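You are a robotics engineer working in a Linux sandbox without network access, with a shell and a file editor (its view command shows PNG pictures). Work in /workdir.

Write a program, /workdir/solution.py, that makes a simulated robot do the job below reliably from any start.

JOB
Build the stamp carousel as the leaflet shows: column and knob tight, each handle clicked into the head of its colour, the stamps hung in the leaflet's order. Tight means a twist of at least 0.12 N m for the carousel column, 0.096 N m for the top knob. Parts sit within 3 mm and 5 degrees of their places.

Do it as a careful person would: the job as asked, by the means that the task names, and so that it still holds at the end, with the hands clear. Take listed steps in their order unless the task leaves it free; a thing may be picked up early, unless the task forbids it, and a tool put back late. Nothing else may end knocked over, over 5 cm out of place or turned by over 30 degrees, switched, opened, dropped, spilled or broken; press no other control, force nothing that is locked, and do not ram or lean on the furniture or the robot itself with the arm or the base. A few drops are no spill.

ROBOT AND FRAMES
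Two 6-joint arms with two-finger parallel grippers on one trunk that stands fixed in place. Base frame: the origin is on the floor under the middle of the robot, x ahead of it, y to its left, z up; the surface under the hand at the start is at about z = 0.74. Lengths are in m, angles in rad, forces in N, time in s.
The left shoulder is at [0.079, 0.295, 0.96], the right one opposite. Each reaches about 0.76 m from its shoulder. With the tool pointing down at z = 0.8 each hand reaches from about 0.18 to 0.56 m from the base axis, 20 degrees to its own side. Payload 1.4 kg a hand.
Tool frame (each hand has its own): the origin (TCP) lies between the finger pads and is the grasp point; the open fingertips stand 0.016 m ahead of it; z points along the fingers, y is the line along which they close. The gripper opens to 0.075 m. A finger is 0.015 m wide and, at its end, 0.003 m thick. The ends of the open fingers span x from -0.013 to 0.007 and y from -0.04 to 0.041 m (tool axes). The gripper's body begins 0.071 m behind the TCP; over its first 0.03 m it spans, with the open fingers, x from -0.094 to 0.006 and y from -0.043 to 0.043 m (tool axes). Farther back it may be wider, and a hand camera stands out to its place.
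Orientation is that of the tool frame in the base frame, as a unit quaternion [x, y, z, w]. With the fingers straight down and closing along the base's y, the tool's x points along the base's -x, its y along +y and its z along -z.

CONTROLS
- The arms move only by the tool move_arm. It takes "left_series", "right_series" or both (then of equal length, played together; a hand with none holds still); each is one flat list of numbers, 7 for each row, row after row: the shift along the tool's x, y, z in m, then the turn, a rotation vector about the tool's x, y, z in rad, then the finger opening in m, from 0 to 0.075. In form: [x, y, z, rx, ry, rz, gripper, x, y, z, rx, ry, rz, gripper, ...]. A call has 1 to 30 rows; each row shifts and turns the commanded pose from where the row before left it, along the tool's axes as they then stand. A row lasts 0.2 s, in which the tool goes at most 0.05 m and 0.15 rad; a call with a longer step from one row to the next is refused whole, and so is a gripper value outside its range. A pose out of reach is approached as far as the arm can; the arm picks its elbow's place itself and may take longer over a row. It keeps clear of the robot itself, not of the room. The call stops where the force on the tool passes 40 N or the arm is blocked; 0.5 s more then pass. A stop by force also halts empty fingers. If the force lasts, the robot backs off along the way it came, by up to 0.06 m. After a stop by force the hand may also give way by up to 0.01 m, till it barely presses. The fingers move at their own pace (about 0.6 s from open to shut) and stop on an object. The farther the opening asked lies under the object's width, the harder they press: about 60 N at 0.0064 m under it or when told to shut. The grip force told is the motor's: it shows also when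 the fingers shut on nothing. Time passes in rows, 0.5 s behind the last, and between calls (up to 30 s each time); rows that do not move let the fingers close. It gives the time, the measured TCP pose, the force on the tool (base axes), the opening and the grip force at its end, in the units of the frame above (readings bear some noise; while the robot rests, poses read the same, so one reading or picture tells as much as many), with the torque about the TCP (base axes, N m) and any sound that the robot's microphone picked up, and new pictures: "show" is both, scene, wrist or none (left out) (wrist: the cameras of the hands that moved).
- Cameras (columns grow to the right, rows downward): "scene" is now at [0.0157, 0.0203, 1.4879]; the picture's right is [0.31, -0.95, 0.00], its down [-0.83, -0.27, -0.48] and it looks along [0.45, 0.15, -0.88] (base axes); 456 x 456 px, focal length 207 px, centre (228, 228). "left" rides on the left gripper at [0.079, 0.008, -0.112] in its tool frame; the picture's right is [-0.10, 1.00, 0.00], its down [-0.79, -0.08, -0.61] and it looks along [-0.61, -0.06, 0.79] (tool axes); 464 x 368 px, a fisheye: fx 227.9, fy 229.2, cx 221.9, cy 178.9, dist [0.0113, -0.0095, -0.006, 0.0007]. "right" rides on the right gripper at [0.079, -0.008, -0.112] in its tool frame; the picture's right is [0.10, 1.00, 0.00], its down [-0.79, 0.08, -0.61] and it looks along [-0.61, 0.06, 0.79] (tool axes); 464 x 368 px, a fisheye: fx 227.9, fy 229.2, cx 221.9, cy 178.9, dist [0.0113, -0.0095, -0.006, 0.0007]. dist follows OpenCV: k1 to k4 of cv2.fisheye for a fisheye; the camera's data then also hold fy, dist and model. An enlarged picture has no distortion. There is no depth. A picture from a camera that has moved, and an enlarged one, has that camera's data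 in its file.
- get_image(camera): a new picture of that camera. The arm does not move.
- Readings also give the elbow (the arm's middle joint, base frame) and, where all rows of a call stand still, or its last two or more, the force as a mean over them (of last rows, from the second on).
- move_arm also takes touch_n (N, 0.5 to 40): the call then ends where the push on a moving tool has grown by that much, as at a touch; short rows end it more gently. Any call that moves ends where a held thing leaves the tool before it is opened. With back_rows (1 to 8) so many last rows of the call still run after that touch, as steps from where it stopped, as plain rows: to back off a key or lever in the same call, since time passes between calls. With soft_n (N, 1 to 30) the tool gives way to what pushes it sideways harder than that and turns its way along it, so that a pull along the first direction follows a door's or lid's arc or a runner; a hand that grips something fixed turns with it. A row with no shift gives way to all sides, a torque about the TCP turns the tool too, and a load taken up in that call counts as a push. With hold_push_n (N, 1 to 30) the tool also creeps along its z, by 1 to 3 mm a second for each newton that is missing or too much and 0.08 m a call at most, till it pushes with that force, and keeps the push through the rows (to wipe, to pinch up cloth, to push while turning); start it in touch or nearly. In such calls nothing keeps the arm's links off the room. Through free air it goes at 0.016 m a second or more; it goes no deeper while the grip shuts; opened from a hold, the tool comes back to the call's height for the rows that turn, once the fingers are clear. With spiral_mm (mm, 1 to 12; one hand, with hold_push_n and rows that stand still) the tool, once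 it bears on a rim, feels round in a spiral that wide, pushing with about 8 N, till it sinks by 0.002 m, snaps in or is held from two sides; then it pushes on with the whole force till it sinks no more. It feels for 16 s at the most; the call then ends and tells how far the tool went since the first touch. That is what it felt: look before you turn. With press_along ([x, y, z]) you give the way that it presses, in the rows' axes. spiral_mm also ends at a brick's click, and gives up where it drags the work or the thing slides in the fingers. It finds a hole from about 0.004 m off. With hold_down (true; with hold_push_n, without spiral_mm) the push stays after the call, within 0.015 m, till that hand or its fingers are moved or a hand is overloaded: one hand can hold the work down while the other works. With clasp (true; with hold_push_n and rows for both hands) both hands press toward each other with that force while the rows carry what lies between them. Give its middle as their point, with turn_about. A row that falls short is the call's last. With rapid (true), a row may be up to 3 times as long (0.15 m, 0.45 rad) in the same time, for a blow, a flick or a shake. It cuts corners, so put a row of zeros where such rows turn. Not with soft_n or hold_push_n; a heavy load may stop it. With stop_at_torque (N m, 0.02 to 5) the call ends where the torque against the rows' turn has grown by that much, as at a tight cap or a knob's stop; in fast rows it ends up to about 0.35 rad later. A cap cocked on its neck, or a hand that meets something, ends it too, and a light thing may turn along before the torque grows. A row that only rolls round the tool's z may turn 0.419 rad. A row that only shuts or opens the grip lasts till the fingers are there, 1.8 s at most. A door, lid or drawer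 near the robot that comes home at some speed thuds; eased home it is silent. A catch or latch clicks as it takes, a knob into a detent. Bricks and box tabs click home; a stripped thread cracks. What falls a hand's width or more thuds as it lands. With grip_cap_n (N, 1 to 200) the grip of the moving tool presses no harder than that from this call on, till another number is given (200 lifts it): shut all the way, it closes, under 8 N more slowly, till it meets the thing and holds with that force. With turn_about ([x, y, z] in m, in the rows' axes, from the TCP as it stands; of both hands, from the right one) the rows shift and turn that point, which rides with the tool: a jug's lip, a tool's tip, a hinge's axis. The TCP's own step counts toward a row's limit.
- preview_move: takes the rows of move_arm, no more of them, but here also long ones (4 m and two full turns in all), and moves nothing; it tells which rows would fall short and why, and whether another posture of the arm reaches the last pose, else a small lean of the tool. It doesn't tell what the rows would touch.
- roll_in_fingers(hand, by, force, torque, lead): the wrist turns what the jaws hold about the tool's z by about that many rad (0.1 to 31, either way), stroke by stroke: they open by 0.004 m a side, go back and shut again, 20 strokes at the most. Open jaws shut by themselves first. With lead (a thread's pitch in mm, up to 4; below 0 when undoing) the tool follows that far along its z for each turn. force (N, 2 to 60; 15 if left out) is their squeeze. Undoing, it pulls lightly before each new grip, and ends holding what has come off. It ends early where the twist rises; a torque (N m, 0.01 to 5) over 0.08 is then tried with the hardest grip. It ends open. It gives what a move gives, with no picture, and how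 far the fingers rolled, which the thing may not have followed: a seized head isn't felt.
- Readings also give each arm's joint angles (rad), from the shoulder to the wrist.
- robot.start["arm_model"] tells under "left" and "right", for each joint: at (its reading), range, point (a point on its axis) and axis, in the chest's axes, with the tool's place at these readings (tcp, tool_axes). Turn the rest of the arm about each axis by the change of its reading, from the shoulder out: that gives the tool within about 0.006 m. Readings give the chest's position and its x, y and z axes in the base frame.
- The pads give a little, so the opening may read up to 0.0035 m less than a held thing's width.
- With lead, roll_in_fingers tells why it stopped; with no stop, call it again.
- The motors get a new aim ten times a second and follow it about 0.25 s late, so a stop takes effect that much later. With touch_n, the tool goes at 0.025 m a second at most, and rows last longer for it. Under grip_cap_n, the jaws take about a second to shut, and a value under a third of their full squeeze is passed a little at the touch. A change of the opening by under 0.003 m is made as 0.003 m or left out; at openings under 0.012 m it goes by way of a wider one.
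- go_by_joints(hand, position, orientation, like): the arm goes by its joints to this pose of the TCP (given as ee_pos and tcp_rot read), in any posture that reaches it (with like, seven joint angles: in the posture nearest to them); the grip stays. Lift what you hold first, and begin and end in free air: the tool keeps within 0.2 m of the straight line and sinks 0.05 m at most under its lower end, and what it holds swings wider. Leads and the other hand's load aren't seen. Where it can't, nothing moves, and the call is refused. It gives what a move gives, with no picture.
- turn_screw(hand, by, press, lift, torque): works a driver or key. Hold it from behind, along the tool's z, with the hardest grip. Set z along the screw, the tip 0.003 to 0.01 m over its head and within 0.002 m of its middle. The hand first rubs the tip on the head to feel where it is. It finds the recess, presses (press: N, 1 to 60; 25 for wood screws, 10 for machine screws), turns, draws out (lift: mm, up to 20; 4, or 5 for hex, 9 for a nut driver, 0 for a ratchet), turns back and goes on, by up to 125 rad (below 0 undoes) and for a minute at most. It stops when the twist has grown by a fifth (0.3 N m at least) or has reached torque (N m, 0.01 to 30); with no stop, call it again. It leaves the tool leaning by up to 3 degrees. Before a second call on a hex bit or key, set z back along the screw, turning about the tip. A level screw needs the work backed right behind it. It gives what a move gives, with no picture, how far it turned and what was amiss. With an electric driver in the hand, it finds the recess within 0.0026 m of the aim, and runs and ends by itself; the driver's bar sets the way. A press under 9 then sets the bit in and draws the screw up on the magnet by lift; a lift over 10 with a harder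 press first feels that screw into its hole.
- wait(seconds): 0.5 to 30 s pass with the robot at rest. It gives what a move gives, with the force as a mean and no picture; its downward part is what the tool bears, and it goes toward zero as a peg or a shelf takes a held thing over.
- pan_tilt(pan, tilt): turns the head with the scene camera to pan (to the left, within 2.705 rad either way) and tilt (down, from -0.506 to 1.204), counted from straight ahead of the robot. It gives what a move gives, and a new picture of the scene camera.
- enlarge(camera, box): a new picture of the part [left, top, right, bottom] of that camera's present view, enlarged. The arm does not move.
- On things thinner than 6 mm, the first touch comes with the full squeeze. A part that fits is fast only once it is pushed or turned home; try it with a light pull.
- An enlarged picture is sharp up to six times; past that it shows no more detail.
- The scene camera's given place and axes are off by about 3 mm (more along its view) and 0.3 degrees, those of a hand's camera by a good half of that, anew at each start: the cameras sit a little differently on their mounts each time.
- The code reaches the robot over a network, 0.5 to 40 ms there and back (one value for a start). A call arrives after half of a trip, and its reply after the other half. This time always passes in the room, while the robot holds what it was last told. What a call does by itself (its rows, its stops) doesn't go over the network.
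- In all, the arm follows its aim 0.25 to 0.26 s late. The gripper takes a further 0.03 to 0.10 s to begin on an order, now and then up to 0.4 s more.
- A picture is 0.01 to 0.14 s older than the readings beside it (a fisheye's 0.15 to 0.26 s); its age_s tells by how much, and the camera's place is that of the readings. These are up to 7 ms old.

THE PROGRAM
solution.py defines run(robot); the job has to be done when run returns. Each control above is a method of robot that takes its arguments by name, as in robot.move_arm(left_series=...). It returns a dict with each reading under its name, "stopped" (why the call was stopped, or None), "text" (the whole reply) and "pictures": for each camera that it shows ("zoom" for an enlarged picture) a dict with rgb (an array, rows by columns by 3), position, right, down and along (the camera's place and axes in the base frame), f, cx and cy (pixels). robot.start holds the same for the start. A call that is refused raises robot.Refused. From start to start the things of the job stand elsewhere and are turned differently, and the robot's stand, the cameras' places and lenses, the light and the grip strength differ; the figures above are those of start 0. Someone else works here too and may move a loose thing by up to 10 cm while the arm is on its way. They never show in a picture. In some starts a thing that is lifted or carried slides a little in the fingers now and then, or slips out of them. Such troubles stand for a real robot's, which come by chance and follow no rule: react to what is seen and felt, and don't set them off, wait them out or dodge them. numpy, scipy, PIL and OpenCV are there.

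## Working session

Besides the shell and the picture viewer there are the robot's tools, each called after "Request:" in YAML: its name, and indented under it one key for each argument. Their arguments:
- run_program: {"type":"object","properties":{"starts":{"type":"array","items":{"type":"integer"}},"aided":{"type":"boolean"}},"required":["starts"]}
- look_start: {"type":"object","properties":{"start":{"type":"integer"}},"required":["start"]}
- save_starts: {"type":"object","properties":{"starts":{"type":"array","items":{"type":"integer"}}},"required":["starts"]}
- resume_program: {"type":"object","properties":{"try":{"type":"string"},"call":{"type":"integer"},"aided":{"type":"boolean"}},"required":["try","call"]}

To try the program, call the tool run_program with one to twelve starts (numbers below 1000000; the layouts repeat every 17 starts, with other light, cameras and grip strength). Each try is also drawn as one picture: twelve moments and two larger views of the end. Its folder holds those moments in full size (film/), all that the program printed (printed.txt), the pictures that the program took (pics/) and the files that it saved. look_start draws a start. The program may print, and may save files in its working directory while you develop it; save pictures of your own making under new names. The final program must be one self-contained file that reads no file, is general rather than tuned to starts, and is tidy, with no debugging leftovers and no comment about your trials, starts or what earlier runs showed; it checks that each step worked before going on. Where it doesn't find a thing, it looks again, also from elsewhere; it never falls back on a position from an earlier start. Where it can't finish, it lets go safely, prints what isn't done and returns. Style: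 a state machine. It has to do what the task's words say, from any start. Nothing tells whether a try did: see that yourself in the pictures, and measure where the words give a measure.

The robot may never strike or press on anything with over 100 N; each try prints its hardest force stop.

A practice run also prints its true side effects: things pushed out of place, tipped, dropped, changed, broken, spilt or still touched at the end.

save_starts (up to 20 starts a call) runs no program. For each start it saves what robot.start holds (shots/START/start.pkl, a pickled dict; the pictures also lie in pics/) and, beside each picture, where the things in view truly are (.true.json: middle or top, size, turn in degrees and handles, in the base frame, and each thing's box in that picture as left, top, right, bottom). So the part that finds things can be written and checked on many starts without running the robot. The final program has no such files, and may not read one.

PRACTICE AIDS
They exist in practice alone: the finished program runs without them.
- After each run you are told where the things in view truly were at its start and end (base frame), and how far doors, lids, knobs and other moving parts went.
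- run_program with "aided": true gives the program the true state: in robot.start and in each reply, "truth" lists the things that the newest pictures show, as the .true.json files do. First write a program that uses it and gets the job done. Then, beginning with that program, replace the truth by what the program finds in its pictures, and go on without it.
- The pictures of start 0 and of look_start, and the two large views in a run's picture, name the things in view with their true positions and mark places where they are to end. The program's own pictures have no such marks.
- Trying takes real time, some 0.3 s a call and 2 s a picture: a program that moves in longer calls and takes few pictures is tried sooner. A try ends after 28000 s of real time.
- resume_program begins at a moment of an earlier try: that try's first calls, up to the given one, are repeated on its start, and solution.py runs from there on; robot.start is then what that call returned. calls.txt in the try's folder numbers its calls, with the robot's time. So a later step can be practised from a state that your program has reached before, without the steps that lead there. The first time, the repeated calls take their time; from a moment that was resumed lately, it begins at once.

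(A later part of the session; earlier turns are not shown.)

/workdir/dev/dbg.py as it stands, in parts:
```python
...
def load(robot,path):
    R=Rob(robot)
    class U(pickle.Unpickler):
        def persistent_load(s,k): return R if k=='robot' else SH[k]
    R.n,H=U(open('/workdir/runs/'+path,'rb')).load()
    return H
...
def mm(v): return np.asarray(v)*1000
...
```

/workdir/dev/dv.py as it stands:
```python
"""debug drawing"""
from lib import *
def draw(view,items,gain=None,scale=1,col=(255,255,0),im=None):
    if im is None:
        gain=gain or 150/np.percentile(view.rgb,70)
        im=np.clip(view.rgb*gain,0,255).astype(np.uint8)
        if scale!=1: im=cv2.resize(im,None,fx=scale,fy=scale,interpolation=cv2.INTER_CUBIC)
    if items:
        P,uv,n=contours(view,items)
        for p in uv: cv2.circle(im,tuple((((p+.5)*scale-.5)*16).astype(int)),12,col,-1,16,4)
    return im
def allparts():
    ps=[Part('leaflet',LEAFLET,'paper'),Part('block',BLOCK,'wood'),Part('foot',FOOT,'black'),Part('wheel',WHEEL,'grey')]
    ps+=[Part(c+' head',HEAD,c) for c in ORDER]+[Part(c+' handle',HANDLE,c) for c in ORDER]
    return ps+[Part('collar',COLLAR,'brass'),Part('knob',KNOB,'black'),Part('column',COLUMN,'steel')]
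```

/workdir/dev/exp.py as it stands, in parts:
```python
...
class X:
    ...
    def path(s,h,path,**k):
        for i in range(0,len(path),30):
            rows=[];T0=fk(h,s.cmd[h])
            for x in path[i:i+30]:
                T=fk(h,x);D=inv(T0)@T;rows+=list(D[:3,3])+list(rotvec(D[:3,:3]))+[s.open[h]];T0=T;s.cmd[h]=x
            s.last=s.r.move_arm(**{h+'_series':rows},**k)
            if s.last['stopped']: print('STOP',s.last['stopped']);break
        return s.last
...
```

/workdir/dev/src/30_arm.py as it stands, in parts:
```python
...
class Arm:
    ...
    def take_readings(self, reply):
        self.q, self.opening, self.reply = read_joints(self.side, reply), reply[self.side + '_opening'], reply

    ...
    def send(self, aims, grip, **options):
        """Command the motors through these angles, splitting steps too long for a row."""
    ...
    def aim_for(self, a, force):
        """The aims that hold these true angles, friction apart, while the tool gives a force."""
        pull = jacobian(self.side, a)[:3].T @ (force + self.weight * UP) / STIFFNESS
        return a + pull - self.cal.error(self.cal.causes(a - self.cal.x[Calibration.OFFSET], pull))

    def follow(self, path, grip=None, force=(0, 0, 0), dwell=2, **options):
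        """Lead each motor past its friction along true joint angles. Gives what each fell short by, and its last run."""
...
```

```bash
cd /workdir/dev; cat src/35_planning.py src/40_hands.py
```

```text
# ---------------------------------------------------------------- planning

LEANS, HEADINGS = np.radians([*range(-140, 141, 5), 52.5, 57.5]), np.radians(np.arange(0, 360, 10))
BACK_OFF = 0.045

# Where a part may be gripped, best first: the height on its axis, how far that point lies ahead of the TCP,
# and the gap beside it for each open finger.
GRIPS = {HEAD: [(13, 8, 5), (19, 12, 4)], COLLAR: [(7, 11.5, 5)], KNOB: [(21, 7, 5), (22, 11, 4)],
         WHEEL: [(14, 9, 5), (18, 11, 5)], FOOT: [(29, 11, 5)], COLUMN: [(80, 8.5, 5), (60, 8.5, 4), (40, 9.5, 3.5)],
         HANDLE: [(51.5, 8, 5), (52, 11, 3.5), (27, 10, 5), (27, 12.5, 2.5)]}


def hand_balls(opening):
    """Balls (x, y, z, radius) that stand for the hand, in the tool frame; those farther back are padded more."""
    balls = [(x, y, -0.083, 0.012) for x in np.linspace(-0.082, -0.006, 4) for y in (-0.033, 0, 0.033)]
    balls += [(-0.044, 0, -0.125, 0.04), (-0.044, 0, -0.175, 0.04), (0.04, 0, -0.125, 0.014)]
    balls += [(0.088 + x, y, -0.124 + z, 0.008) for y in (-0.015, 0, 0.015)
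              for x, z in ((0.0015, 0.01), (0.01, -0.0015), (-0.0015, -0.01), (-0.01, 0.0015))]
    for z in np.array([15, 12, 8.5, 4.5, 0, -6, -13, -21, -30, -40, -50, -60]) / 1000:
        x0, x1, y0, y1 = (np.interp(-z, -FINGER[:, 0], column) for column in FINGER.T[1:])
        r = (y1 - y0) / 2
        balls += [(x, s * (opening / 2 + y0 + r), z, r) for s in (1, -1) for x in np.linspace(x0 - r, x1 + r, 5)]
    balls = np.array(balls)
    balls[:, 3] += 0.035 * np.maximum(-balls[:, 2] - 0.01, 0)
    return balls


def skin_balls(shape, T=np.eye(4)):
    P = carry(T, shape.skin(0.012))
    return np.c_[P, np.zeros(len(P))]


def backed(T, by=BACK_OFF):
    return T @ pose(p=-by * UP)


class Grasp:
    """A way to hold a part, whatever its spin: which grip of its shape, and the lean against its axis."""

    def __init__(self, arm, shape, grip, lean):
        self.arm, self.shape, self.grip, self.lean = arm, shape, grip, lean
        self.height, self.depth, gap = np.array(GRIPS[shape][grip]) / 1000
        self.width = 2 * shape.radius_at(self.height)
        self.opening = max(self.width + 2 * gap, 0.0125)

    def tool(self, heading):
        """The tool's pose in the part's frame."""
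        return pose(tool_axes(heading, self.lean), self.height * UP) @ pose(p=(0.001, 0, -self.depth))


class Room:
    """What is known of the table, and which moves are free on it."""

    def __init__(self):
        parts = [Part('leaflet', LEAFLET, 'paper'), Part('block', BLOCK, 'wood'), Part('foot', FOOT, 'black'),
                 Part('wheel', WHEEL, 'grey'), *(Part(colour + ' head', HEAD, colour) for colour in ORDER),
                 *(Part(colour + ' handle', HANDLE, colour) for colour in ORDER), Part('collar', COLLAR, 'brass'),
                 Part('knob', KNOB, 'black'), Part('column', COLUMN, 'steel')]
        self.parts = {part.name: part for part in parts}
        self.fences, self.ground = [], None

    def __getitem__(self, name):
        return self.parts[name]

    def items(self, skip=()):
        return [part.item for part in self.parts.values() if part.T is not None and part not in skip]

    def stake_out(self):
        """Take the ground that the parts lie on as safe table, and fence off the work beside it."""
        places = np.array([part.place[:2] for part in self.parts.values() if part.T is not None and part.shape is not LEAFLET])
        self.ground = np.array([places.min(0), places.max(0)])
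        self.fences = [(Slab((900, 400, 80), []), pose(p=(0.5, self.ground[1, 1] + 0.305, TABLE)))]

    def inland(self, P):
        """How far points lie inside the safe ground."""
        return np.minimum(P[..., :2] - self.ground[0], self.ground[1] - P[..., :2]).min(-1)

    def spots(self, part, count=40):
        """Places on the table with the most room round them, and how much room each has."""
        P = np.stack(np.meshgrid(*(np.arange(low, high, 0.01) for low, high in self.ground.T), [0]), -1).reshape(-1, 3)
        room = np.minimum(self.inland(P) + 0.005, 0.1)
        for shape, T in self.items([part]) + self.fences:
            for z in (0.01, 0.025, 0.12):
                room = np.minimum(room, shape.distance(carry(inv(T), P + (TABLE + z) * UP)))
        found, merit = [], room - 0.05 * P[:, 0]
        while len(found) < count and room[merit.argmax()] > 0.03:
            k = merit.argmax()
            found.append((P[k], room[k]))
            merit[norm(P - P[k]) < 0.035] = -np.inf
        return found

    def gap(self, T, balls, skip=(), table=True):
        """For each frame, the least gap between its balls and the things, up to 0.03."""
        P = np.einsum('nij,mj->nmi', T[:, :3, :3], balls[:, :3]) + T[:, None, :3, 3]
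        return self.gap_at(P, np.broadcast_to(balls[:, 3], P.shape[:2]), skip, table)

    def gap_at(self, P, radius, skip=(), table=True):
        gap = np.minimum(P[..., 2] - TABLE - radius if table else 1 + radius, 0.03)
        low, high = (P - radius[..., None]).min((0, 1)) - 0.03, (P + radius[..., None]).max((0, 1)) + 0.03
        for shape, T in self.items(skip) + self.fences:
            middle = carry(T, shape.middle)
            if np.all((middle > low - shape.size) & (middle < high + shape.size)):
                near = np.square(P - middle).sum(-1) < np.square(shape.size + radius + 0.03)
                gap[near] = np.minimum(gap[near], shape.distance(carry(inv(T), P[near])) - radius[near])
        return gap.min(-1)

    def link_gap(self, arm, a, skip=()):
        _, points, _ = chain(arm.side, a)
        t = np.linspace(0, 1, 6)[:, None]
        P = carry(arm.cal.base, points[:, 2, None] * t + points[:, 3, None] * (1 - t))
        return self.gap_at(P, np.full(P.shape[:2], 0.055), skip)

    def rate(self, grasp, T, skip=(), rise=0.01, floor=-7.0):
        """How good the grasp is at each heading with the part at T: 0 is ideal, and -inf where it can't be."""
        arm, tool = grasp.arm, T @ grasp.tool(HEADINGS)
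        merit = np.full(len(HEADINGS), -np.inf)
        ways = np.stack([tool, backed(tool, 0.02), backed(tool), shifted(tool, rise * UP)])
        a = arm.joints_for(ways)
        ok = ~np.isnan(a).any((0, 2)) & (tool[:, 2, 2] < -0.45) & (np.abs(tool[:, 2, 1]) < 0.7)
        if not ok.any():
            return merit
        spare = arm.room_to_move(a[:, ok]).min(0) / [0.1, 0.1, 0.3, 0.12, 0.12, 0.15]
        merit[ok] = -np.exp(-spare).sum(1) - 0.5 * (1 + tool[ok, 2, 2]) - 3 * tool[ok, 2, 1] ** 2 - 0.15 * grasp.grip
        merit[ok] -= 0.04 * (a[0, ok, 4] ** 2 + a[0, ok, 5] ** 2)
        ok &= merit > floor
        if ok.any():
            balls = hand_balls(grasp.opening)
            parts = [self.gap(way[ok], balls[which], skip) for way, which in
                     ((ways[0], balls[:, 2] > -0.025), (ways[0], balls[:, 2] < -0.025), (ways[1], ...), (ways[2], ...))]
            gaps = np.array(parts + [self.link_gap(arm, a[0, ok], skip)])
            merit[ok] -= (2 * np.exp(-gaps / np.array([0.0015, 0.003, 0.002, 0.003, 0.005])[:, None])).max(0)
        return np.where(ok & (merit > floor), merit, -np.inf)

    def grasps(self, arms, part, T, leans=LEANS, rise=0.01):
        """The grasps that work with the part at T, with their merits, best first."""
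        skip = [] if T is part.T else [part]
        found = [Grasp(arm, part.shape, grip, lean) for arm in arms for grip in range(len(GRIPS[part.shape])) for lean in leans]
        found = [(self.rate(grasp, T, skip, rise).max(), grasp) for grasp in found]
        return sorted([entry for entry in found if entry[0] > -np.inf], key=lambda entry: -entry[0])

    def match(self, grasps, part, T, rise=0.01):
        """The best of these rated grasps that also works with the part at T, and its merit there and here."""
        best = -np.inf, None
        for merit, grasp in grasps:
            if merit - 0.3 > best[0]:
                there = self.rate(grasp, T, [] if T is part.T else [part], rise).max()
                best = max(best, (merit + there, grasp), key=lambda entry: entry[0])
        return best

    def route(self, arm, goal, opening, load=(), skip=()):
        """Corners of a way to the joint angles goal on which the hand and its load stay clear of everything."""
        def raised(a):
            T = arm.pose_at(a)
            inward = unit(flat(SHOULDER[arm.side] - T[:3, 3]))
            tried = arm.joints_for(np.array([shifted(T, up * UP + pull * inward) for up in (0.025, 0.05, 0.09, 0.14, 0.2)
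                                             for pull in (0, 0.4 * up, 0.8 * up + 0.02)]), 0.02).reshape(5, 3, 6)
            return [a] + [next(b for b in row if not np.isnan(b).any()) for row in tried if not np.isnan(row).all()]

        start = arm.a
        balls = np.vstack([hand_balls(opening), *load])
        routes = [np.array([start, a, (a + b) / 2 + bend, b, goal]) for a in raised(start) for b in raised(goal)
                  for bend in np.array([0, 0.12, 0.3, 0.6])[:, None] * [0, -1, 0.6, 0.4, 0, 0]]
        t = np.linspace(0, 1, 9)[1:, None]
        paths = np.array([np.concatenate([r[:1]] + [a + t * (b - a) for a, b in zip(r, r[1:])]) for r in routes])
        tools = arm.pose_at(paths)
        runs = np.cumsum(np.pad(norm(np.diff(tools[..., :3, 3], axis=1)) + 0.1 * norm(np.diff(paths, axis=1)), [(0, 0), (1, 0)]), 1)
        costs = runs[:, -1] + 9 * (arm.room_to_move(paths[:, 1:-1]).min((1, 2)) < -0.01)
        if len(load):
            costs += 2 * np.maximum(tools[..., 2, 3].max(1) - tools[:, [0, -1], 2, 3].max(1), 0)
        best = np.inf, None
        for k in np.argsort(costs)[:60]:
            if costs[k] > best[0]:
                break
            along = np.linspace(0, runs[k, -1], int(runs[k, -1] / 0.012) + 2)
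            path = np.stack([np.interp(along, runs[k] + 1e-9 * np.arange(runs.shape[1]), q) for q in paths[k].T], 1)
            tool = arm.pose_at(path)
            gap = np.minimum(self.gap(tool, balls, skip), self.link_gap(arm, path, skip))
            need = np.minimum(0.018, np.minimum(gap[0] - 0.001 + 0.2 * along, gap[-1] - 0.001 + 0.2 * along[::-1]))
            cost = costs[k] + 60 * np.maximum(need - gap, 0).max()
            if len(load):
                cost += 5 * np.maximum(0.02 - self.inland(tool[:, :3, 3]), 0).sum() * along[1] / 0.03
            if cost < best[0]:
                best = cost, routes[k], (need - gap).max()
        if best[2] > 0.012:
            raise Setback('no free way for the %s arm' % arm.side)
        return best[1][1:]
# ---------------------------------------------------------------- looking, taking and putting

PARKED = {'left': np.array([0.55, -0.1, 1.75, 1.35, 0, 0]), 'right': np.array([-0.55, -0.1, 1.75, 1.35, 0, 0])}
LEVEL = [0.004, 0.004, 1e-4, 1e-3, 1e-3, 0.08]

# Tool poses from which an arm's calibration begins: x, y (for the left arm), z, heading, lean and sideways lean.
FIRST_LOOKS = ((0.36, 0.3, 0.9, 0, 0, 0), (0.36, 0.15, 0.87, 1.0, 0, 0.3), (0.4, 0.02, 0.9, -1.1, 0.1, -0.2),
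               (0.33, 0.12, 0.88, -0.3, -0.25, 0.45), (0.42, 0.12, 0.89, 0, 0.75, 0), (0.38, 0.2, 0.86, -1.3, 0.4, 0))


class Hands:
    """The robot at work on the table: one arm moves at a time, and holds one part at the most."""

    def __init__(self, robot):
        self.robot, self.room = robot, Room()
        self.arms = [Arm(robot, side) for side in ('left', 'right')]
        self.arm = self.held = self.grasp = self.heading = self.hold = None
        self.scene = None

    # seeing

    def enlarged(self, view, camera, P, most=6):
        """An enlarged picture that shows these points."""
        uv = view.project(P) + 0.5
        half = np.clip(np.ptp(uv, axis=0).max(), view.size[0] / most, view.size.min()) / 2
        middle = np.clip((uv.min(0) + uv.max(0)) / 2, half, view.size - half) if view.dist is not None else (uv.min(0) + uv.max(0)) / 2
        box = [float(v) for v in (*(middle - half), *(middle + half))]
        zoom = View(self.robot.enlarge(camera=camera, box=box)['pictures']['zoom'])
        zoom.T = view.T @ inv(view.told) @ zoom.told
        return zoom

    def plan_view(self):
        self.scene = View(self.robot.pan_tilt(pan=0.15, tilt=0.95)['pictures']['scene'])
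        square = np.array([(1, 1, 0), (1, -1, 0), (-1, 1, 0), (-1, -1, 0)])
        tiles = [(x, y, 0.75) + 0.15 * square for x in (0.33, 0.62) for y in (-0.28, -0.02, 0.24, 0.5)]
        if self.room['leaflet'].T is None:
            tiles.append((0.7, 0.15, 0.85) + 0.3 * square)
        return Plan([self.scene] + [self.enlarged(self.scene, 'scene', tile) for tile in tiles])

    def survey(self):
        self.use(None)
        plan, room = self.plan_view(), self.room
        for part in room.parts.values():
            holes = [room['block'].T @ pose(p=(x, y, 0.006)) for x, y, _, _ in BLOCK.marks] if part.shape is HANDLE else []
            part.T, merit = plan.find(part, room.items([part]), holes)
            if part.T is not None:
                plan.claim(*part.item)
        room.stake_out()

    def others(self):
        if self.held:
            self.held.T = self.arm.T @ self.hold
        return self.room.items()

    def look(self, reach=12):
        """Take a picture with the hand, and correct the arm by the things that it shows."""
        arm, others = self.arm, self.others()
        picture = arm.reply['pictures'].get(arm.side) or self.robot.get_image(camera=arm.side)['pictures'][arm.side]
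        view = View(picture, arm.camera)
        view.mask_hand(arm.T, arm.opening)
        anchors = self.room.items([self.room['leaflet'], self.room['column'], self.held])
        support, info = locate(view, anchors, others, reach)
        if support > 0.5:
            arm.cal.learn(arm.q, arm.aim - arm.q, view.T, info)
            arm.cal.base = view.T @ inv(arm.camera) @ arm.cal.base
        view.T = arm.camera
        return view

    def close_up(self, view, P):
        zoom = self.enlarged(view, self.arm.side, P, 5)
        zoom.mask_hand(self.arm.T, self.arm.opening)
        return zoom

    def sight(self, part, views, sigma=LEVEL):
        """Refine the pose of a part that is at rest, and tell how well the pictures bear it out."""
        others = [item for item in self.others() if item[1] is not part.T]
        if part.shape is COLUMN:
            part.T = search(views, *part.item, 0.006, np.linspace(-0.06, 0.06, 13), others, 0.0005)[1]
        M, support, _ = fit(views, [part.item], part.place, sigma, others, (2, 2) if part.shape is COLUMN else (6, 4, 2, 2))
        part.T = M @ part.T
        return support

    def check_hold(self, views, reaches=(14, 8, 5, 3, 2, 2)):
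        """Refine the pose of the held part in the hand."""
        part, tool = self.held, self.arm.T
        others = [item for item in self.others() if item[1] is not part.T]
        M, support, _ = fit(views, [part.item], carry(part.T, self.grasp.height * UP), [0.003, 0.002, 0.002, 0.005, 0.05, 0.005],
                            others, reaches, tool[:3, :3])
        part.T = M @ part.T
        self.hold = inv(tool) @ part.T
        return support

    # moving

    def use(self, arm):
        """Make this the arm at work, and park the other."""
        for other in self.arms:
            if other is not arm and np.abs(other.a - PARKED[other.side]).max() > 0.15:
                known = self.room.ground is not None
                other.move(other.paced(self.room.route(other, PARKED[other.side], other.grip) if known else [PARKED[other.side]]))
        self.arm = arm

    def travel(self, tool, opening=None):
        arm = self.arm
        arm.cal.use(arm.cal.x)
        goal = arm.joints_for(tool, 0.0)
        if np.isnan(goal).any():
            raise Setback('a pose is out of reach of the %s arm' % arm.side)
        if self.held:
            corners = self.room.route(arm, goal, arm.opening, [skin_balls(self.held.shape, self.hold)], [self.held])
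            arm.move(arm.paced(corners, 0.022, 0.1), show='wrist')
        else:
            arm.move(arm.paced(self.room.route(arm, goal, opening or arm.grip)), opening, show='wrist')

    def calibrate(self, arm):
        self.use(arm)
        s = 1 if arm.side == 'left' else -1
        for x, y, z, heading, lean, aside in FIRST_LOOKS:
            out = np.arctan2(s * y - SHOULDER[arm.side][1], x - SHOULDER[arm.side][0])
            tool = pose(rot(s * aside * bearing(out)) @ tool_axes(out + s * heading, lean), (x, s * y, z))
            if not np.isnan(arm.joints_for(tool)).any():
                self.travel(tool, 0.075)
                self.look((40, 40, 20, 20, 12)[min(len(arm.cal.sightings), 4)])

    def take(self, part, grasp, heading=None):
        """Close the fingers on a part, after a look at it from close by."""
        arm = grasp.arm
        self.use(arm)
        if heading is None:
            heading = HEADINGS[self.room.rate(grasp, part.T).argmax()]
        G = grasp.tool(heading)
        self.travel(backed(part.T @ G), grasp.opening)
        if self.sight(part, [self.look()]) < 0.4:
            raise Setback('the %s is not where it was' % part.name)
        tool, tips = part.T @ G, 0.012 * UP
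        arm.move(arm.line(backed(tool, 0.02)))
        arm.settle(backed(tool, 0.02), tips, 0.0008, 3)
        arm.move(arm.line(tool, step=0.004), least=1)
        arm.settle(tool, tips, 0.0008, 2)
        arm.set_grip(0.0)
        if abs(arm.opening + 0.0015 - grasp.width) > 0.003:
            raise Setback('the fingers did not close well on the %s' % part.name)
        self.held, self.grasp, self.heading, self.hold = part, grasp, heading, inv(G)
        self.hold[[0, 2], 3] = (inv(arm.T) @ part.T @ G @ self.hold)[[0, 2], 3]

    def lift(self, by):
        arm = self.arm
        arm.move(arm.line(shifted(arm.T, by * UP), step=0.005), least=1, show='wrist')

    def release(self):
        arm, part = self.arm, self.held
        part.T = arm.T @ self.hold
        arm.weight = 0.0
        arm.set_grip(self.grasp.opening)
        self.held = None

    def withdraw(self):
        arm = self.arm
        arm.move(arm.line(backed(arm.T)), least=1, show='wrist')

    def spun(self, goal, rise=0.01):
        """The goal for the held part, turned about its own axis as suits the arm best."""
        merit = self.room.rate(self.grasp, goal, [self.held], rise)
        if merit.max() == -np.inf:
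            raise Setback('the %s cannot be put there' % self.held.name)
        return goal @ pose(rot(UP * (HEADINGS[merit.argmax()] - self.heading)))

    def carry_to(self, T):
        """Bring the held part to the pose T and look at it there."""
        self.travel(T @ inv(self.hold))
        return self.look()

    def transfer(self, part, grasp, goal):
        """Move a part to another place on the table."""
        self.take(part, grasp)
        self.lift(0.012)
        goal = self.spun(goal)
        view = self.carry_to(shifted(goal, 0.015 * UP))
        if self.check_hold([view], (6, 4, 2, 2)) < 0.3:
            raise Setback('the %s is not in the fingers as it was' % part.name)
        arm = self.arm
        arm.move(arm.line(shifted(goal, -0.001 * UP) @ inv(self.hold), step=0.004), least=1)
        self.release()
        part.T = shifted(goal, flat(part.place - carry(goal, part.shape.bulb)))
        self.withdraw()
        if self.sight(part, [self.look()]) < 0.4:
            raise Setback('the %s did not stay where it was put' % part.name)

    def shift(self, part, worth, least=-np.inf, upright=True):
        """Move a part to the free place where worth(T) is highest, if that is over least."""
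        room = self.room
        picks = room.grasps(self.arms, part, part.T)
        picks = [entry for arm in self.arms for entry in [entry for entry in picks if entry[1].arm is arm][:8]]
        picks = sorted([(0.3 * merit, grasp) for merit, grasp in picks], key=lambda entry: -entry[0])
        yaws = [0] if upright else np.arange(12) * np.pi / 6
        best = least, None, None
        for spot, free in room.spots(part):
            crowd = 0.5 * np.exp((0.035 - free) / 0.015) + 0.3 * norm(flat(spot - part.place))
            for yaw in yaws if -0.3 - crowd > best[0] else ():
                T = shifted(part.shape.resting(0 if upright else part.shape.tilts[-1], yaw), spot)
                T = shifted(T, flat(spot - carry(T, part.shape.middle)))
                if room.gap(T[None], skin_balls(part.shape), [part], False)[0] < 0.012:
                    continue
                value = worth(T) - crowd
                if value > best[0]:
                    merit, grasp = room.match(picks, part, T)
                    best = max(best, (value + 0.25 * merit, grasp, T), key=lambda entry: entry[0])
        if best[1]:
            self.transfer(part, *best[1:])
        return bool(best[1])

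    def choose(self, part, puts, upright=True):
        """The best of these rated grasps with which to take a part, which is first moved if none is good where it is."""
        room = self.room
        for _ in range(2):
            merit, grasp = room.match(puts, part, part.T)
            if not puts or merit > puts[0][0] - 1.0:
                break
            if not self.shift(part, lambda T: room.match(puts[:5], part, T)[0], merit, upright):
                break
        merit, grasp = room.match(puts, part, part.T)
        if grasp is None:
            raise Setback('no way to take the %s' % part.name)
        return grasp

    def aim_at(self, base, height):
        """Hold the held part over a part, on its axis and at this height on it, and correct both by close-ups."""
        arm, part = self.arm, self.held
        spin = inv(base.T) @ self.spun(base.T @ pose(p=height * UP))
        view = self.carry_to(shifted(base.T @ spin, 0.006 * UP))
        box = np.array([(x, y, 0) for x in (-1, 1) for y in (-1, 1)]) * 0.022
        zoom = self.close_up(view, np.vstack([part.place + box, carry(base.T, height * UP - 0.02 * UP) + box]))
        if self.check_hold([view, zoom]) < 0.3:
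            raise Setback('the %s is not in the fingers as it was' % part.name)
        if self.sight(base, [view, zoom]) < 0.3:
            raise Setback('the %s is not where it was' % base.name)
        tool, tip = base.T @ spin @ inv(self.hold), self.hold[:3, 3]
        arm.move(arm.line(tool, tip, 0.003), least=1)
        arm.settle(tool, tip, 0.0004)
        return tool
```

```bash
cd /workdir/dev; cat src/20_vision.py src/25_finding.py
```

```text
# ---------------------------------------------------------------- seeing

GAMMA = 1.5


class View:
    """A picture with its camera; T is the camera's pose (x right, y down, z along)."""

    CONTRAST = np.float32([[0.58, 1.1, 0.6], [0.58, -1.1, 0.6], [0.58, 0, -1.2]]) / GAMMA

    def __init__(self, picture, T=None):
        self.rgb = picture['rgb']
        axes = np.column_stack([picture['right'], picture['down'], picture['along']])
        self.told = pose(Rot.from_matrix(axes).as_matrix(), picture['position'])
        self.T = self.told if T is None else T
        self.f = np.array([picture['f'], picture.get('fy', picture['f'])])
        self.c = np.array([picture['cx'], picture['cy']]) - 0.5
        self.dist = picture['dist'] if picture.get('model') == 'fisheye' else None
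        self.size = np.array(self.rgb.shape[1::-1])
        self.light = cv2.GaussianBlur((self.rgb.astype(np.float32) + 25) ** GAMMA, (0, 0), 0.8)
        self.blind = np.zeros(self.rgb.shape[:2], bool)

    def project(self, P):
        d = (np.asarray(P) - self.T[:3, 3]) @ self.T[:3, :3]
        if self.dist is None:
            return self.c + self.f * d[..., :2] / np.maximum(d[..., 2:], 1e-4)
        r = np.linalg.norm(d[..., :2], axis=-1, keepdims=True) + 1e-12
        t = np.arctan2(r, d[..., 2:])
        return self.c + self.f * d[..., :2] / r * t * np.polyval([*self.dist[::-1], 1], np.minimum(t, 1.5) ** 2)

    def ray(self, uv):
        m = (np.asarray(uv, float) - self.c) / self.f
        if self.dist is None:
            d = np.concatenate([m, np.ones_like(m[..., :1])], -1)
        else:
            t = r = np.linalg.norm(m, axis=-1, keepdims=True) + 1e-12
            for _ in range(5):
                t = r / np.polyval([*self.dist[::-1], 1], t * t)
            d = np.concatenate([m / r * np.sin(t), np.cos(t)], -1)
        return d / np.linalg.norm(d, axis=-1, keepdims=True) @ self.T[:3, :3].T

    def at_height(self, uv, z):
        d = self.ray(uv)
        return self.T[:3, 3] + d * ((z - self.T[2, 3]) / d[..., 2:])

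    def shows(self, uv, border=2):
        ok = np.all((uv >= border) & (uv < self.size - 1 - border), axis=-1)
        ij = np.clip(np.nan_to_num(uv), 0, self.size - 1).round().astype(int)
        return ok & ~self.blind[ij[..., 1], ij[..., 0]]

    def cover(self, blocks, T):
        """The pixels that convex blocks cover, as a window of the picture and a mask in it."""
        if self.dist is not None:
            blocks = [np.concatenate([(b[:, None] * t + b * (1 - t)).reshape(-1, 3) for t in (0.5, 0.25)])
                      if len(b) == 8 else b for b in blocks]
        corners = [np.clip(self.project(carry(T, block)), -3000, 3000) for block in blocks]
        low = np.clip(np.vstack(corners).min(0) - 8, 0, self.size - 1).astype(int)
        high = np.clip(np.vstack(corners).max(0) + 9, low + 1, self.size).astype(int)
        mask = np.zeros((high - low)[::-1], np.uint8)
        for uv in corners:
            cv2.fillConvexPoly(mask, cv2.convexHull((16 * (uv - low)).astype(np.int32)), 1, shift=4)
        return np.s_[low[1]:high[1], low[0]:high[0]], mask

    def mask(self, blocks, T, rim=2):
        window, mask = self.cover(blocks, T)
        self.blind[window] |= grown(mask, rim)

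    def mask_hand(self, tool, opening):
        self.mask(hand_blocks(opening), tool, int(1.5 + 0.008 * self.f[0]))
        if self.dist is not None:
            self.blind[int(self.c[1] + 0.45 * self.f[1]):] = True

    def sample(self, uv):
        uv = uv.astype(np.float32)
        return cv2.remap(self.light, uv[..., 0], uv[..., 1], cv2.INTER_LINEAR, borderMode=cv2.BORDER_REPLICATE)

    @cached_property
    def hsv(self):
        return cv2.cvtColor(cv2.GaussianBlur((self.rgb / self.grey).astype(np.float32), (0, 0), 1), cv2.COLOR_RGB2HSV)

    @cached_property
    def slopes(self):
        """For twelve directions, how much of an edge runs across each, and how much the light rises along it."""
        tones = np.log(self.light) @ self.CONTRAST
        gx, gy = cv2.Sobel(tones, -1, 1, 0) / 8, cv2.Sobel(tones, -1, 0, 1) / 8
        xx, xy, yy = (gx * gx).sum(2), (gx * gy).sum(2), (gy * gy).sum(2)
        angle, size = 0.5 * np.arctan2(2 * xy, xx - yy), np.sqrt(xx + yy)
        size = np.maximum(size - cv2.GaussianBlur(size, (0, 0), 1.5), 0)
        size = size / (size + 0.006) * ~self.blind
        maps = []
        for way in np.arange(12, dtype=np.float32) * np.pi / 12:
            edge = size * np.cos(2 * (angle - way)).clip(-0.5, 1) ** 3
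            rise = edge.clip(0) * np.sign(gx[..., 0] * np.cos(way) + gy[..., 0] * np.sin(way))
            maps.append([cv2.GaussianBlur(layer, (0, 0), 1.1) for layer in (edge, rise)])
        return np.array(maps)

    def matches(self, uv, normal, low, high):
        """How well edge points match at every second shift from low to high."""
        total = np.zeros(((high - low) // 2 + 1)[::-1], np.float32)
        for corner, way in zip(uv.round().astype(int) + low, ways(normal) % 12):
            skip = np.maximum(0, (1 - corner) // 2)
            u, v = corner + 2 * skip
            target = total[skip[1]:, skip[0]:]
            edge = self.slopes[way, 0, v:v + 2 * target.shape[0]:2, u:u + 2 * target.shape[1]:2]
            target[:edge.shape[0], :edge.shape[1]] += edge
        return total / max(len(uv), 1)

    def match(self, shape, T, shifts, others=()):
        """How well the shape's edges match at each shift in space.

        The shiny column is known best by its steps and by the shade along its sides."""
        P, uv, normal = contour(self, shape, T, others, 3.0)
        u, v = np.clip(self.project(P + shifts[:, None]).round().astype(int), 0, self.size - 1).transpose(2, 0, 1)
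        way = ways(normal)
        edge = self.slopes[way % 12, 0, v, u]
        if shape is not COLUMN:
            return edge.sum(1) / max(len(P), 20)
        step = np.abs(normal @ unit(np.subtract(*self.project(carry(T, [0.1 * UP, 0 * UP]))))) > 0.5
        side = edge + np.where(way < 12, -0.35, 0.35) * self.slopes[way % 12, 1, v, u]
        return (2 * edge[:, step].sum(1) / max(step.sum(), 20) + side[:, ~step].sum(1) / max((~step).sum(), 20)) / 3

    def agreement(self, shape, T, others=()):
        """The share of the shape's edge points at which the picture has an edge that runs the same way."""
        _, uv, normal = contour(self, shape, T, others, 3.0)
        if not len(uv):
            return 0.0
        offset, strength = find_edges(self, uv, normal, 2)
        at, aside = uv + offset[:, None] * normal, np.c_[normal[:, 1], -normal[:, 0]]
        cross = norm(np.diff(np.log(self.sample(np.stack([at - aside, at + aside], 1))), axis=1) @ self.CONTRAST)[:, 0] / 2
        good = np.clip((strength - 2 * cross) / 0.012, 0, 1) * np.exp(-0.5 * (offset / 1.2) ** 2)
        return good.sum() / max(len(uv), 12)


def ways(normal):
    return np.round(np.arctan2(normal[:, 1], normal[:, 0]) / np.pi * 12).astype(int) % 24


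def grown(mask, by):
    return cv2.dilate(mask.astype(np.uint8), cv2.getStructuringElement(cv2.MORPH_ELLIPSE, (2 * by + 1,) * 2)) > 0


def peaks(values, apart, count):
    """The pixels of the highest values that lie apart, with these values."""
    values, found = values.copy(), []
    for _ in range(count):
        _, best, _, at = cv2.minMaxLoc(values)
        found.append((np.array(at), best))
        cv2.circle(values, at, apart, -1, -1)
    return found


def contour(view, shape, T, others=(), spacing=4.0):
    """The shape's visible edge points in space, their pixels and their normals in the picture."""
    eye = carry(inv(T), view.T[:3, 3])
    P, D = shape.edges(eye, spacing * norm(eye) / view.f[0])
    P, D = carry(T, P), D @ T[:3, :3].T
    keep = view.shows(view.project(P))
    for other, To in others:
        if To is not T and keep.any():
            back = inv(To)
            keep[keep] = ~other.hides(carry(back, P[keep]), carry(back, view.T[:3, 3]), 0.0005)
    P, uv = P[keep], view.project(P[keep])
    along = unit(view.project(P + 1e-4 * D[keep]) - uv)
    return P, uv, np.c_[along[:, 1], -along[:, 0]]


def contours(view, items, others=(), spacing=4.0):
    found = [contour(view, shape, T, [*others, *items], spacing) for shape, T in items]
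    return [np.concatenate(x) for x in zip(*found)]


def search(views, shape, T, reach, turns=(0,), others=(), step=0.0012):
    """The best match of the shape's edges among level shifts and turns of T, and its pose."""
    span = np.arange(-int(reach / step), int(reach / step) + 1) * step
    shifts = np.stack(np.meshgrid(span, span, [0]), -1).reshape(-1, 3)
    found = []
    for turn in turns if np.sin(slant(T)) > 0.1 or type(shape) is not Round else (0,):
        tried = turned(T, UP * turn, carry(T, shape.bulb))
        match = np.mean([view.match(shape, tried, shifts, others) for view in views], 0)
        found.append((match.max(), shifted(tried, shifts[match.argmax()])))
    return max(found, key=lambda entry: entry[0])


def find_edges(view, uv, normal, reach):
    """How far along its normal each point lies from the best edge, and that edge's strength."""
    s = np.arange(-reach - 2, reach + 2.01, 0.5)
    line = uv[:, None] + s[None, :, None] * normal[:, None]
    aside = np.c_[normal[:, 1], -normal[:, 0]][:, None]
    light = sum(view.sample(line + k * aside) for k in (-1.2, 0, 1.2))
    tones = light / light.mean(1, keepdims=True) @ view.CONTRAST
    slope = np.linalg.norm(tones[:, 4:] - tones[:, :-4], axis=2) / 2
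    s = s[2:-2]
    slope *= view.shows(line[:, 2:-2], 1)
    mid = slope[:, 1:-1]
    peak = (mid >= slope[:, :-2]) & (mid > slope[:, 2:])
    merit = peak * np.sqrt(mid) * np.exp(-0.5 * (s[1:-1] / (0.8 * reach)) ** 2)
    k, rows = merit.argmax(1) + 1, np.arange(len(uv))
    a, b, c = slope[rows, k - 1], slope[rows, k], slope[rows, k + 1]
    return s[k] + 0.25 * np.clip((c - a) / np.maximum(2 * b - a - c, 1e-9), -1, 1), b * (merit.max(1) > 0)


def edge_rows(view, P, uv, normal, about, reach):
    """Weighted least-squares rows that tie a twist of the points to the edges found."""
    offset, strength = find_edges(view, uv, normal, reach)
    g = np.stack([np.einsum('ij,ij->i', view.project(P + 1e-5 * e) - uv, normal) / 1e-5 for e in np.eye(3)], 1)
    return np.c_[g, np.cross(P - about, g)], offset, np.clip((strength - 0.008) / 0.04, 0, 1)


def solve_robust(J, offset, weight, info, pull, scale):
    x = np.zeros(J.shape[1])
    for k in range(5):
        w = weight / (1 + ((offset - J @ x) / (scale * (2.5, 1.5, 1, 1, 1)[k])) ** 2) ** 2 / (3 * scale) ** 2
        H = J.T @ (w[:, None] * J)
        x = np.linalg.solve(H + info, J.T @ (w * offset) + info @ pull)
    return x, H


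def fit(views, items, about, sigma, others=(), reaches=(8, 5, 3, 2), frame=np.eye(3)):
    """The rigid motion, with spread sigma about a point, that lays the items' edges on the pictures'.

    Also gives the share of edge points that were found, and how firmly they fix the motion."""
    M = np.eye(4)
    B = np.kron(np.eye(2), frame)
    info = B @ np.diag(1 / np.square(sigma)) @ B.T
    support, H = 0.0, np.zeros((6, 6))
    for reach in reaches:
        centre = carry(M, about)
        seen = [(view, contours(view, [(shape, M @ T) for shape, T in items], others)) for view in views]
        rows = [edge_rows(view, *edges, centre, reach) for view, edges in seen if len(edges[0])]
        if not rows:
            return M, 0.0, H
        J, offset, weight = (np.concatenate(x) for x in zip(*rows))
        x, H = solve_robust(J, offset, weight, info, -np.r_[centre - about, rotvec(M[:3, :3])], max(0.6, reach / 4))
        M = moved(M, x, centre)
        support = np.sum((weight > 0.15) & (np.abs(offset - J @ x) < 1.2)) / max(len(J), 12)
    return M, support, H


def locate(view, items, others, reach):
    """Correct a camera's pose, which may be off by so many pixels, by the things that it shows."""
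    def turn_to(roll):
        view.T = given @ pose(rot(UP * roll))
        _, uv, normal = contours(view, items, others)
        near = np.array([reach, reach])
        spot, match = peaks(view.matches(uv, normal, -near, near), 1, 1)[0]
        if not len(uv):
            return 0.0, given
        return match, turned(view.T, swing(view.ray(uv.mean(0) + 2 * spot - near), view.ray(uv.mean(0))), view.T[:3, 3])

    given = view.T
    starts = [turn_to(roll) for roll in np.linspace(-0.12, 0.12, 9)] if reach > 8 else [(1, given)]
    best = given, 0.0, np.zeros((6, 6))
    for _, view.T in sorted(starts, key=lambda entry: -entry[0])[:3]:
        sigma = np.repeat([0.015, 0.05] if reach > 8 else [0.003, 0.01], 3)
        M, support, H = fit([view], items, view.T[:3, 3], sigma, others, (12, 10, 8, 5, 3, 2, 2) if reach > 8 else (5, 3, 2, 2))
        best = max(best, (inv(M) @ view.T, support, 9 * H), key=lambda entry: entry[1])
    view.T = best[0]
    return best[1:]
# ---------------------------------------------------------------- finding the parts

ORDER = ('red', 'orange', 'yellow', 'green', 'blue', 'purple')

# The ranges of hue, saturation and brightness, all against the grey of the table.
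PAINT = {'red': (-14, 9, 0.35, 1, 0, 9), 'orange': (10, 26, 0.48, 1, 0, 9), 'yellow': (36, 62, 0.45, 1, 0, 9),
         'green': (105, 165, 0.28, 1, 0, 9), 'blue': (205, 230, 0.42, 1, 0, 9), 'purple': (240, 290, 0.26, 1, 0, 9),
         'brass': (33, 56, 0.4, 1, 0, 9), 'wood': (23, 38, 0.22, 0.53, 0, 9), 'black': (-60, 300, 0, 0.35, 0, 0.56),
         'grey': (-60, 300, 0, 0.35, 0, 0.9), 'steel': (-60, 300, 0, 0.3, 0.5, 9), 'paper': (-60, 300, 0, 1, 0, 9)}


class Part:
    """A thing on the table: its pose (None while unknown) and the part that it sits on or in."""

    def __init__(self, name, shape, colour):
        self.name, self.shape, self.colour = name, shape, colour
        self.T, self.base = None, None

    @property
    def item(self):
        return self.shape, self.T

    @property
    def place(self):
        return carry(self.T, self.shape.bulb)


def painted(hsv, colour):
    h0, h1, s0, s1, v0, v1 = PAINT[colour]
    hue, saturation, value = (hsv[..., 0] + 60) % 360 - 60, hsv[..., 1], hsv[..., 2]
    return (h0 <= hue) & (hue <= h1) & (s0 <= saturation) & (saturation <= s1) & (v0 <= value) & (value <= v1)


class Plan(View):
    """Pictures of the scene camera joined into one that looks straight down."""

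    PIXEL, NEAR, FAR = 0.001, np.array([0.1, -0.52]), np.array([0.98, 0.64])

    def __init__(self, views):
        eye = views[0].T[:3, 3]
        height, width = ((self.FAR - self.NEAR) / self.PIXEL).astype(int)
        cy, cx = (self.FAR - eye[:2]) / self.PIXEL
        picture = dict(right=(0, -1, 0), down=(-1, 0, 0), along=(0, 0, -1), position=eye, cx=cx, cy=cy,
                       f=(eye[2] - TABLE - 0.012) / self.PIXEL, rgb=np.zeros((height, width, 3), np.uint8))
        super().__init__(picture)
        total, weight = 0, 1e-9
        for view in views:
            corners = np.float32([(0, 0), (width, 0), (width, height), (0, height)])
            warp = cv2.getPerspectiveTransform(corners, view.project(self.at_height(corners, TABLE)).astype(np.float32))
            inside = np.pad(np.ones(view.size[::-1] - 2, np.uint8), 1)
            share = (cv2.distanceTransform(inside, cv2.DIST_L1, 3) * (view.f[0] / 1000) ** 3)[..., None]
            layer = cv2.warpPerspective(np.dstack([view.rgb * share, share]).astype(np.float32), warp, (width, height),
                                        flags=cv2.INTER_LINEAR | cv2.WARP_INVERSE_MAP)
            total, weight = total + layer[..., :3], weight + layer[..., 3:]
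        super().__init__({**picture, 'rgb': total / weight})
        (u0, v0), (u1, v1) = self.project([(0.58, 0.35, TABLE), (0.3, -0.25, TABLE)]).astype(int)
        self.grey = np.median(self.rgb[v0:v1:3, u0:u1:3].reshape(-1, 3), 0)
        self.taken = np.zeros((height, width), bool)

    def claim(self, shape, T):
        window, mask = self.cover(shape.blocks(), T)
        self.taken[window] |= grown(mask, 1) & (shape is not BLOCK)
        self.slopes[(..., *window)] *= 1 - 0.8 * grown(mask, 2)

    def put(self, shape, T, uv):
        """T shifted level till the shape's bulb shows at a pixel."""
        bulb = carry(T, shape.bulb)
        return shifted(T, self.at_height(uv, bulb[2]) - bulb)

    def filling(self, mask, shape, T):
        """How much of the shape's cover the mask fills, and how much of the mask spills round it."""
        window, cover = self.cover(shape.blocks(), T)
        area = max(cover.sum(), 1)
        return (mask[window] & cover).sum() / area, (mask[window] & grown(cover, 4) & (cover == 0)).sum() / area

    def by_colour(self, shape, poses, mask):
        """Likely poses of a small part, from the blobs of its colour."""
        _, labels, stats, _ = cv2.connectedComponentsWithStats(grown(~grown(~mask, 5), 5).astype(np.uint8))
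        blobs = (labels > 0) & (stats[:, cv2.CC_STAT_AREA] < 5000)[labels]
        depth = cv2.GaussianBlur(cv2.distanceTransform(blobs.astype(np.uint8), cv2.DIST_L2, 5), (0, 0), 2)
        spots = [uv for uv, size in peaks(depth, 20, 20) if size > 0.45 * shape.radius / self.PIXEL]
        tried = [self.put(shape, T, uv) for uv in spots for T in poses]
        found = [search([self], shape, T, 0.008, step=0.002) for T in tried if self.filling(mask, shape, T)[0] > 0.45]
        return [(match + np.subtract(*self.filling(mask, shape, T)) / 2, T) for match, T in found]

    def by_edges(self, shape, poses, mask, others):
        """Likely poses of a large part, from edges that match its own on all its sides."""
        inner = np.pad(mask[60:-60, 80:-80], [(60, 60), (80, 80)])
        found, share = [], cv2.blur(inner.astype(np.float32), (31, 31))[::2, ::2] ** 2
        if shape is COLUMN:
            spots = self.project([T[:3, 3] for other, T in others if other is not LEAFLET]).astype(np.int32)
            away = cv2.distanceTransform(cv2.fillConvexPoly(np.ones_like(mask, np.uint8), cv2.convexHull(spots), 0), cv2.DIST_L2, 3)
            share /= 1 + (away[::2, ::2] * self.PIXEL / 0.12) ** 4
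        for T in poses:
            _, uv, normal = contour(self, shape, T, spacing=5)
            at = self.project(carry(T, shape.bulb)).round().astype(int)
            long, wide = np.linalg.svd(uv - uv.mean(0), full_matrices=False)[2]
            side = np.where(np.abs(normal @ long) > 0.6, 0, np.sign((uv - uv.mean(0)) @ wide))
            match = np.prod([self.matches(uv[side == k], normal[side == k], -at, self.size - 1 - at).clip(0.01)
                             for k in (-1, 0, 1)], 0) ** (1 / 3) * share
            found += [(merit, self.put(shape, T, 2 * spot)) for spot, merit in peaks(match, 12, 3)]
        return found

    def find(self, part, others, likely=()):
        """The pose at rest, or near a likely one, that the picture bears out best, and how well (0 to 1)."""
        shape, mask = part.shape, painted(self.hsv, part.colour) & ~self.taken
        small = shape.size < 0.04
        if small and part.colour != 'black':
            mask = ~grown(~grown(mask, 6), 6) & ~self.taken
        found = self.by_colour(shape, rests(shape), mask) if small else self.by_edges(shape, rests(shape), mask, others)
        found += [(1.5, T) for T in likely if self.filling(mask, shape, T)[0] > 0.45]
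        best = None, 0.0
        for _, T in sorted(found, key=lambda entry: -entry[0])[:24 if shape is COLUMN else 6]:
            match, T = search([self], shape, T, 0.004 if small else 0.013, np.linspace(-0.06, 0.06, 7) * (1 + small))
            if shape is not COLUMN:
                sigma = [0.01, 0.01, 1e-5, 1e-4, 1e-4, 0.2]
                T = fit([self], [(shape, T)], carry(T, shape.bulb), sigma, others, (3, 2, 2))[0] @ T
                match = (self.agreement(shape, T, others) + 2 * match) / 4
            fill, spill = self.filling(mask, shape, T)
            merit = 2 * match * min(1, (fill - small * spill) / 0.8) * (0.8 if shape is HEAD and slant(T) > 0.3 else 1)
            best = max(best, (T, merit), key=lambda entry: entry[1])
        return best


def rests(shape):
    """The ways that a part may be at rest, each somewhere in the middle of the table."""
    middle = np.array([0.45, 0.1, 0])
    if shape is LEAFLET:
        lean = pose(rot([0, LEAFLET_LEAN - np.pi / 2, 0]), TABLE * UP) @ pose(p=[shape.half[0], 0, 0])
        return [pose(rot(UP * yaw), (x, 0.2, 0)) @ lean for yaw in np.linspace(-0.15, 0.15, 7) for x in (0.58, 0.65)]
    if shape is BLOCK or shape is WHEEL:
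        yaws = np.linspace(-0.4, 0.4, 17) if shape is BLOCK else np.arange(12) * np.pi / 36
        return [pose(rot(UP * yaw), middle + TABLE * UP) for yaw in yaws]
    count = 72 if shape is COLUMN else 30
    poses = [shape.resting(tilt, yaw) for tilt in shape.tilts
             for yaw in np.arange(count if np.sin(tilt) > 0.1 else 1) * 2 * np.pi / count]
    return [shifted(T, middle) for T in poses]
```

```bash
cd /workdir; cat dev/dbg.py; cat solution.py
```

```text
"""experiment harness: call counting, checkpoints, overlays"""
from lib import *
import lib,pickle,time,os,io
from dv import draw
np.set_printoptions(precision=1,suppress=True,linewidth=190)
SH={n:getattr(lib,n) for n in dir(lib) if n.isupper() and isinstance(getattr(lib,n),(Round,Slab))}
class Rob:
    def __init__(s,r,n=0): s.r,s.n,s.start,s.Refused=r,n,r.start,r.Refused;s.truth=r.start.get('truth');s.clock=r.start['clock']
    def __getattr__(s,k):
        def f(**kw):
            s.n+=1;rep=getattr(s.r,k)(**kw);s.clock=rep.get('clock',s.clock);s.last=rep
            if rep.get('truth'): s.truth=rep['truth']
            for key in rep:
                if 'sound' in key or 'heard' in key: print('  [%d] %s: %s'%(s.n,key,rep[key]))
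            return rep
        return f
class Pk(pickle.Pickler):
    def persistent_id(s,o):
        if isinstance(o,Rob): return 'robot'
        if isinstance(o,(Round,Slab)):
            for n,v in SH.items():
                if v is o: return n
def save(H,name):
    with open('ck_%s.pkl'%name,'wb') as f: Pk(f).dump((H.robot.n,H))
    print('== checkpoint %s at call %d'%(name,H.robot.n))
def load(robot,path):
    R=Rob(robot)
    class U(pickle.Unpickler):
        def persistent_load(s,k): return R if k=='robot' else SH[k]
    R.n,H=U(open('/workdir/runs/'+path,'rb')).load()
    return H
CNT=[0]
def snap(H,view,tag,items=None):
    CNT[0]+=1;im=draw(view,H.others() if items is None else items,scale=1.5)
    cv2.putText(im,'%d %s'%(H.robot.n,tag),(5,22),0,.7,(0,255,0),2);cv2.imwrite('v%02d.png'%CNT[0],im[...,::-1])
def scene(H,P,half=.08):
    z=H.enlarged(H.scene,'scene',np.array(P)+half*np.array([(1,1,0),(1,-1,0),(-1,1,0),(-1,-1,0)]));return z
def mm(v): return np.asarray(v)*1000
def diff(A,B,about=(0,0,0)): return np.r_[carry(A,about)-carry(B,about),rotvec(A[:3,:3]@B[:3,:3].T)]*1000
def best_grasp(H,part,leans,goals=(),grips=None,arms=None,rise=.01):
    best=(-np.inf,)
    for A in arms or H.arms:
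        for k in grips or range(len(GRIPS[part.shape])):
            for l in leans:
                g=Grasp(A,part.shape,k,l);m=H.room.rate(g,part.T).max()
                if m>best[0]:
                    m+=sum(H.room.rate(g,T,[part],rise).max() for T in goals)
                    if m>best[0]: best=(m,g)
    print('grasp',part.name,'%.2f'%best[0],best[1].arm.side,best[1].grip,round(np.degrees(best[1].lean)));return best[1]

def trace(H):
    """print the results of sight / check_hold / look"""
    C=type(H);s0,c0,l0=C.sight,C.check_hold,lib.locate
    def sight(self,part,views,*a,**k):
        T=part.T;r=s0(self,part,views,*a,**k);print('  [%d] sight %s %.2f'%(self.robot.n,part.name,r),diff(part.T,T,part.shape.bulb)[[0,1,2,5]])
        if SNAP[0]: snap(self,views[-1],'sight %s %.2f'%(part.name,r))
        return r
    def check_hold(self,views,*a,**k):
        h=self.hold;r=c0(self,views,*a,**k);print('  [%d] hold %.2f'%(self.robot.n,r),diff(self.hold,h,self.grasp.height*UP))
        if SNAP[0]: snap(self,views[-1],'hold %.2f'%r)
        return r
    def loc(view,*a):
        T=view.T;r=l0(view,*a)
        if VERB[0] or r[0]<.6: print('  [%d] locate %.2f'%(H.robot.n,r[0]),diff(view.T,T,(0,0,.15)))
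        return r
    C.sight,C.check_hold,lib.locate=sight,check_hold,loc
SNAP=[1];VERB=[1]
def tru(H,name):
    for t in H.robot.truth or ():
        if name in t['name']: print('  truth',{k:v for k,v in t.items() if k in('name','centre','yaw','tilt')})
def tail(r):
    t=r['text'];k=t.find('head pan');print('   >>',t[t.find('\n',k)+1:].replace('\n',' | ')[:500], '| stopped:',r['stopped'])
import sys; sys.path.insert(0,'/workdir/dev')
from dbg import *
def run(robot):
    H=Hands(Rob(robot));t=time.time();H.survey();trace(H);SNAP[0]=0;VERB[0]=0
    for A in H.arms[::-1]: H.calibrate(A);print(mm(A.lead).ravel(),mm(A.cal.x[18:]))
    save(H,'cal');R=H.room;L=H.arms[0];t=time.time();VERB[0]=1;rb=H.robot
    p=R['column'];top=Grasp(L,COLUMN,0,0);goal=pose(p=(.337,.354,TABLE));F=R['foot']
    puts=R.grasps([L],p,goal,np.radians([-60,-55,-50,-45,-40,45,50,55,60,65]))
    H.transfer(p,H.choose(p,puts,False),goal);save(H,'stood')
    def band(tag):
        a=L.a;out=[]
        for s in (1,-1,1,-1):
            l=L.lead.copy();sh,run=L.follow(np.linspace(L.a,a+s*np.array([1,-1,-1,1,1,1])*.015,4)[1:]);out.append(sh+np.where(run>0,l[0],l[1]))
        print(tag,'mid',mm(np.mean(out,0)),'half',mm(np.abs(out[0]+out[2]-out[1]-out[3])/4),'per N',mm(jacobian('left',a)[2]/STIFFNESS))
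    H.travel(pose(tool_axes(0,0),(.34,.35,.93)));band('empty')
    H.take(p,top);H.lift(.03);H.travel(pose(tool_axes(0,0),(.34,.35,.93)));band('column');save(H,'up')
    L.weight=2.5;band('2.5')
    tool=H.aim_at(F,.037);tip=H.hold[:3,3];save(H,'aimed')
    def st(tag): print(tag,mm(carry(inv(F.T),(L.T@H.hold)[:3,3])),mm((L.T@H.hold)[:2,2]),rb.n)
    st('aimed');H.look();st('looked');L.settle(tool,tip,.0004);st('again')
    for k in range(4):
        z=carry(L.T,tip)[2]-carry(tool,tip)[2]
        sh,tr=L.follow(L.line(shifted(tool,(z-.003)*UP),tip,.002));st('down');print('     ',mm(tr),mm(sh))
        z=carry(L.T,tip)[2]-carry(tool,tip)[2]
        L.settle(shifted(tool,z*UP),tip,.0005,3);st('   settled')
    L.follow([L.a],force=-5*UP);st('pushed');tru(H,'column');H.look();st('looked');save(H,'in')
```

```bash
cd /workdir; cat > solution.py <<'EOF'
import sys; sys.path.insert(0,'/workdir/dev')
from dbg import *
def run(robot):
    H=load(robot,'023_start0/ck_up.pkl');L=H.arm;rng=np.random.default_rng(0)
    L.weight=1.5;L.follow([L.a]);print(mm(L.lead))
    def go(aims): L.take_readings(L.send(aims,0.0))
    for js in ([0,3],[2,5],[1,4]):
        m=np.zeros(6);m[js]=1
        rest=L.aim.copy();a0=L.a;out=[]
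        for k in range(9):
            d=rng.uniform(-.003,.003,6)*m
            back=rest+m*(L.lead[1]-L.lead.mean(0)-.014)+d;fw=rest+d+m*(L.lead[0]-L.lead.mean(0))
            go([back,back,fw,fw,fw,rest+d]);out.append(L.a-a0-d)
        out=mm(out);print('behind',js);print(out[:,js].T,'others',np.ptp(out,axis=0)*(1-m))
        out=[]
        for k in range(14):
            a=L.a;rest=L.aim_for(a,np.zeros(3))+L.lead.mean(0);s=1 if k<7 else -1
            amp=np.ptp(L.lead,axis=0)/2+(k%7)*.0025
            go([rest+s*m*amp,rest]);out.append(L.a-a)
        out=mm(out);print('pulse');print(out[:,js].T)
EOF
```

```text
(no output)
```

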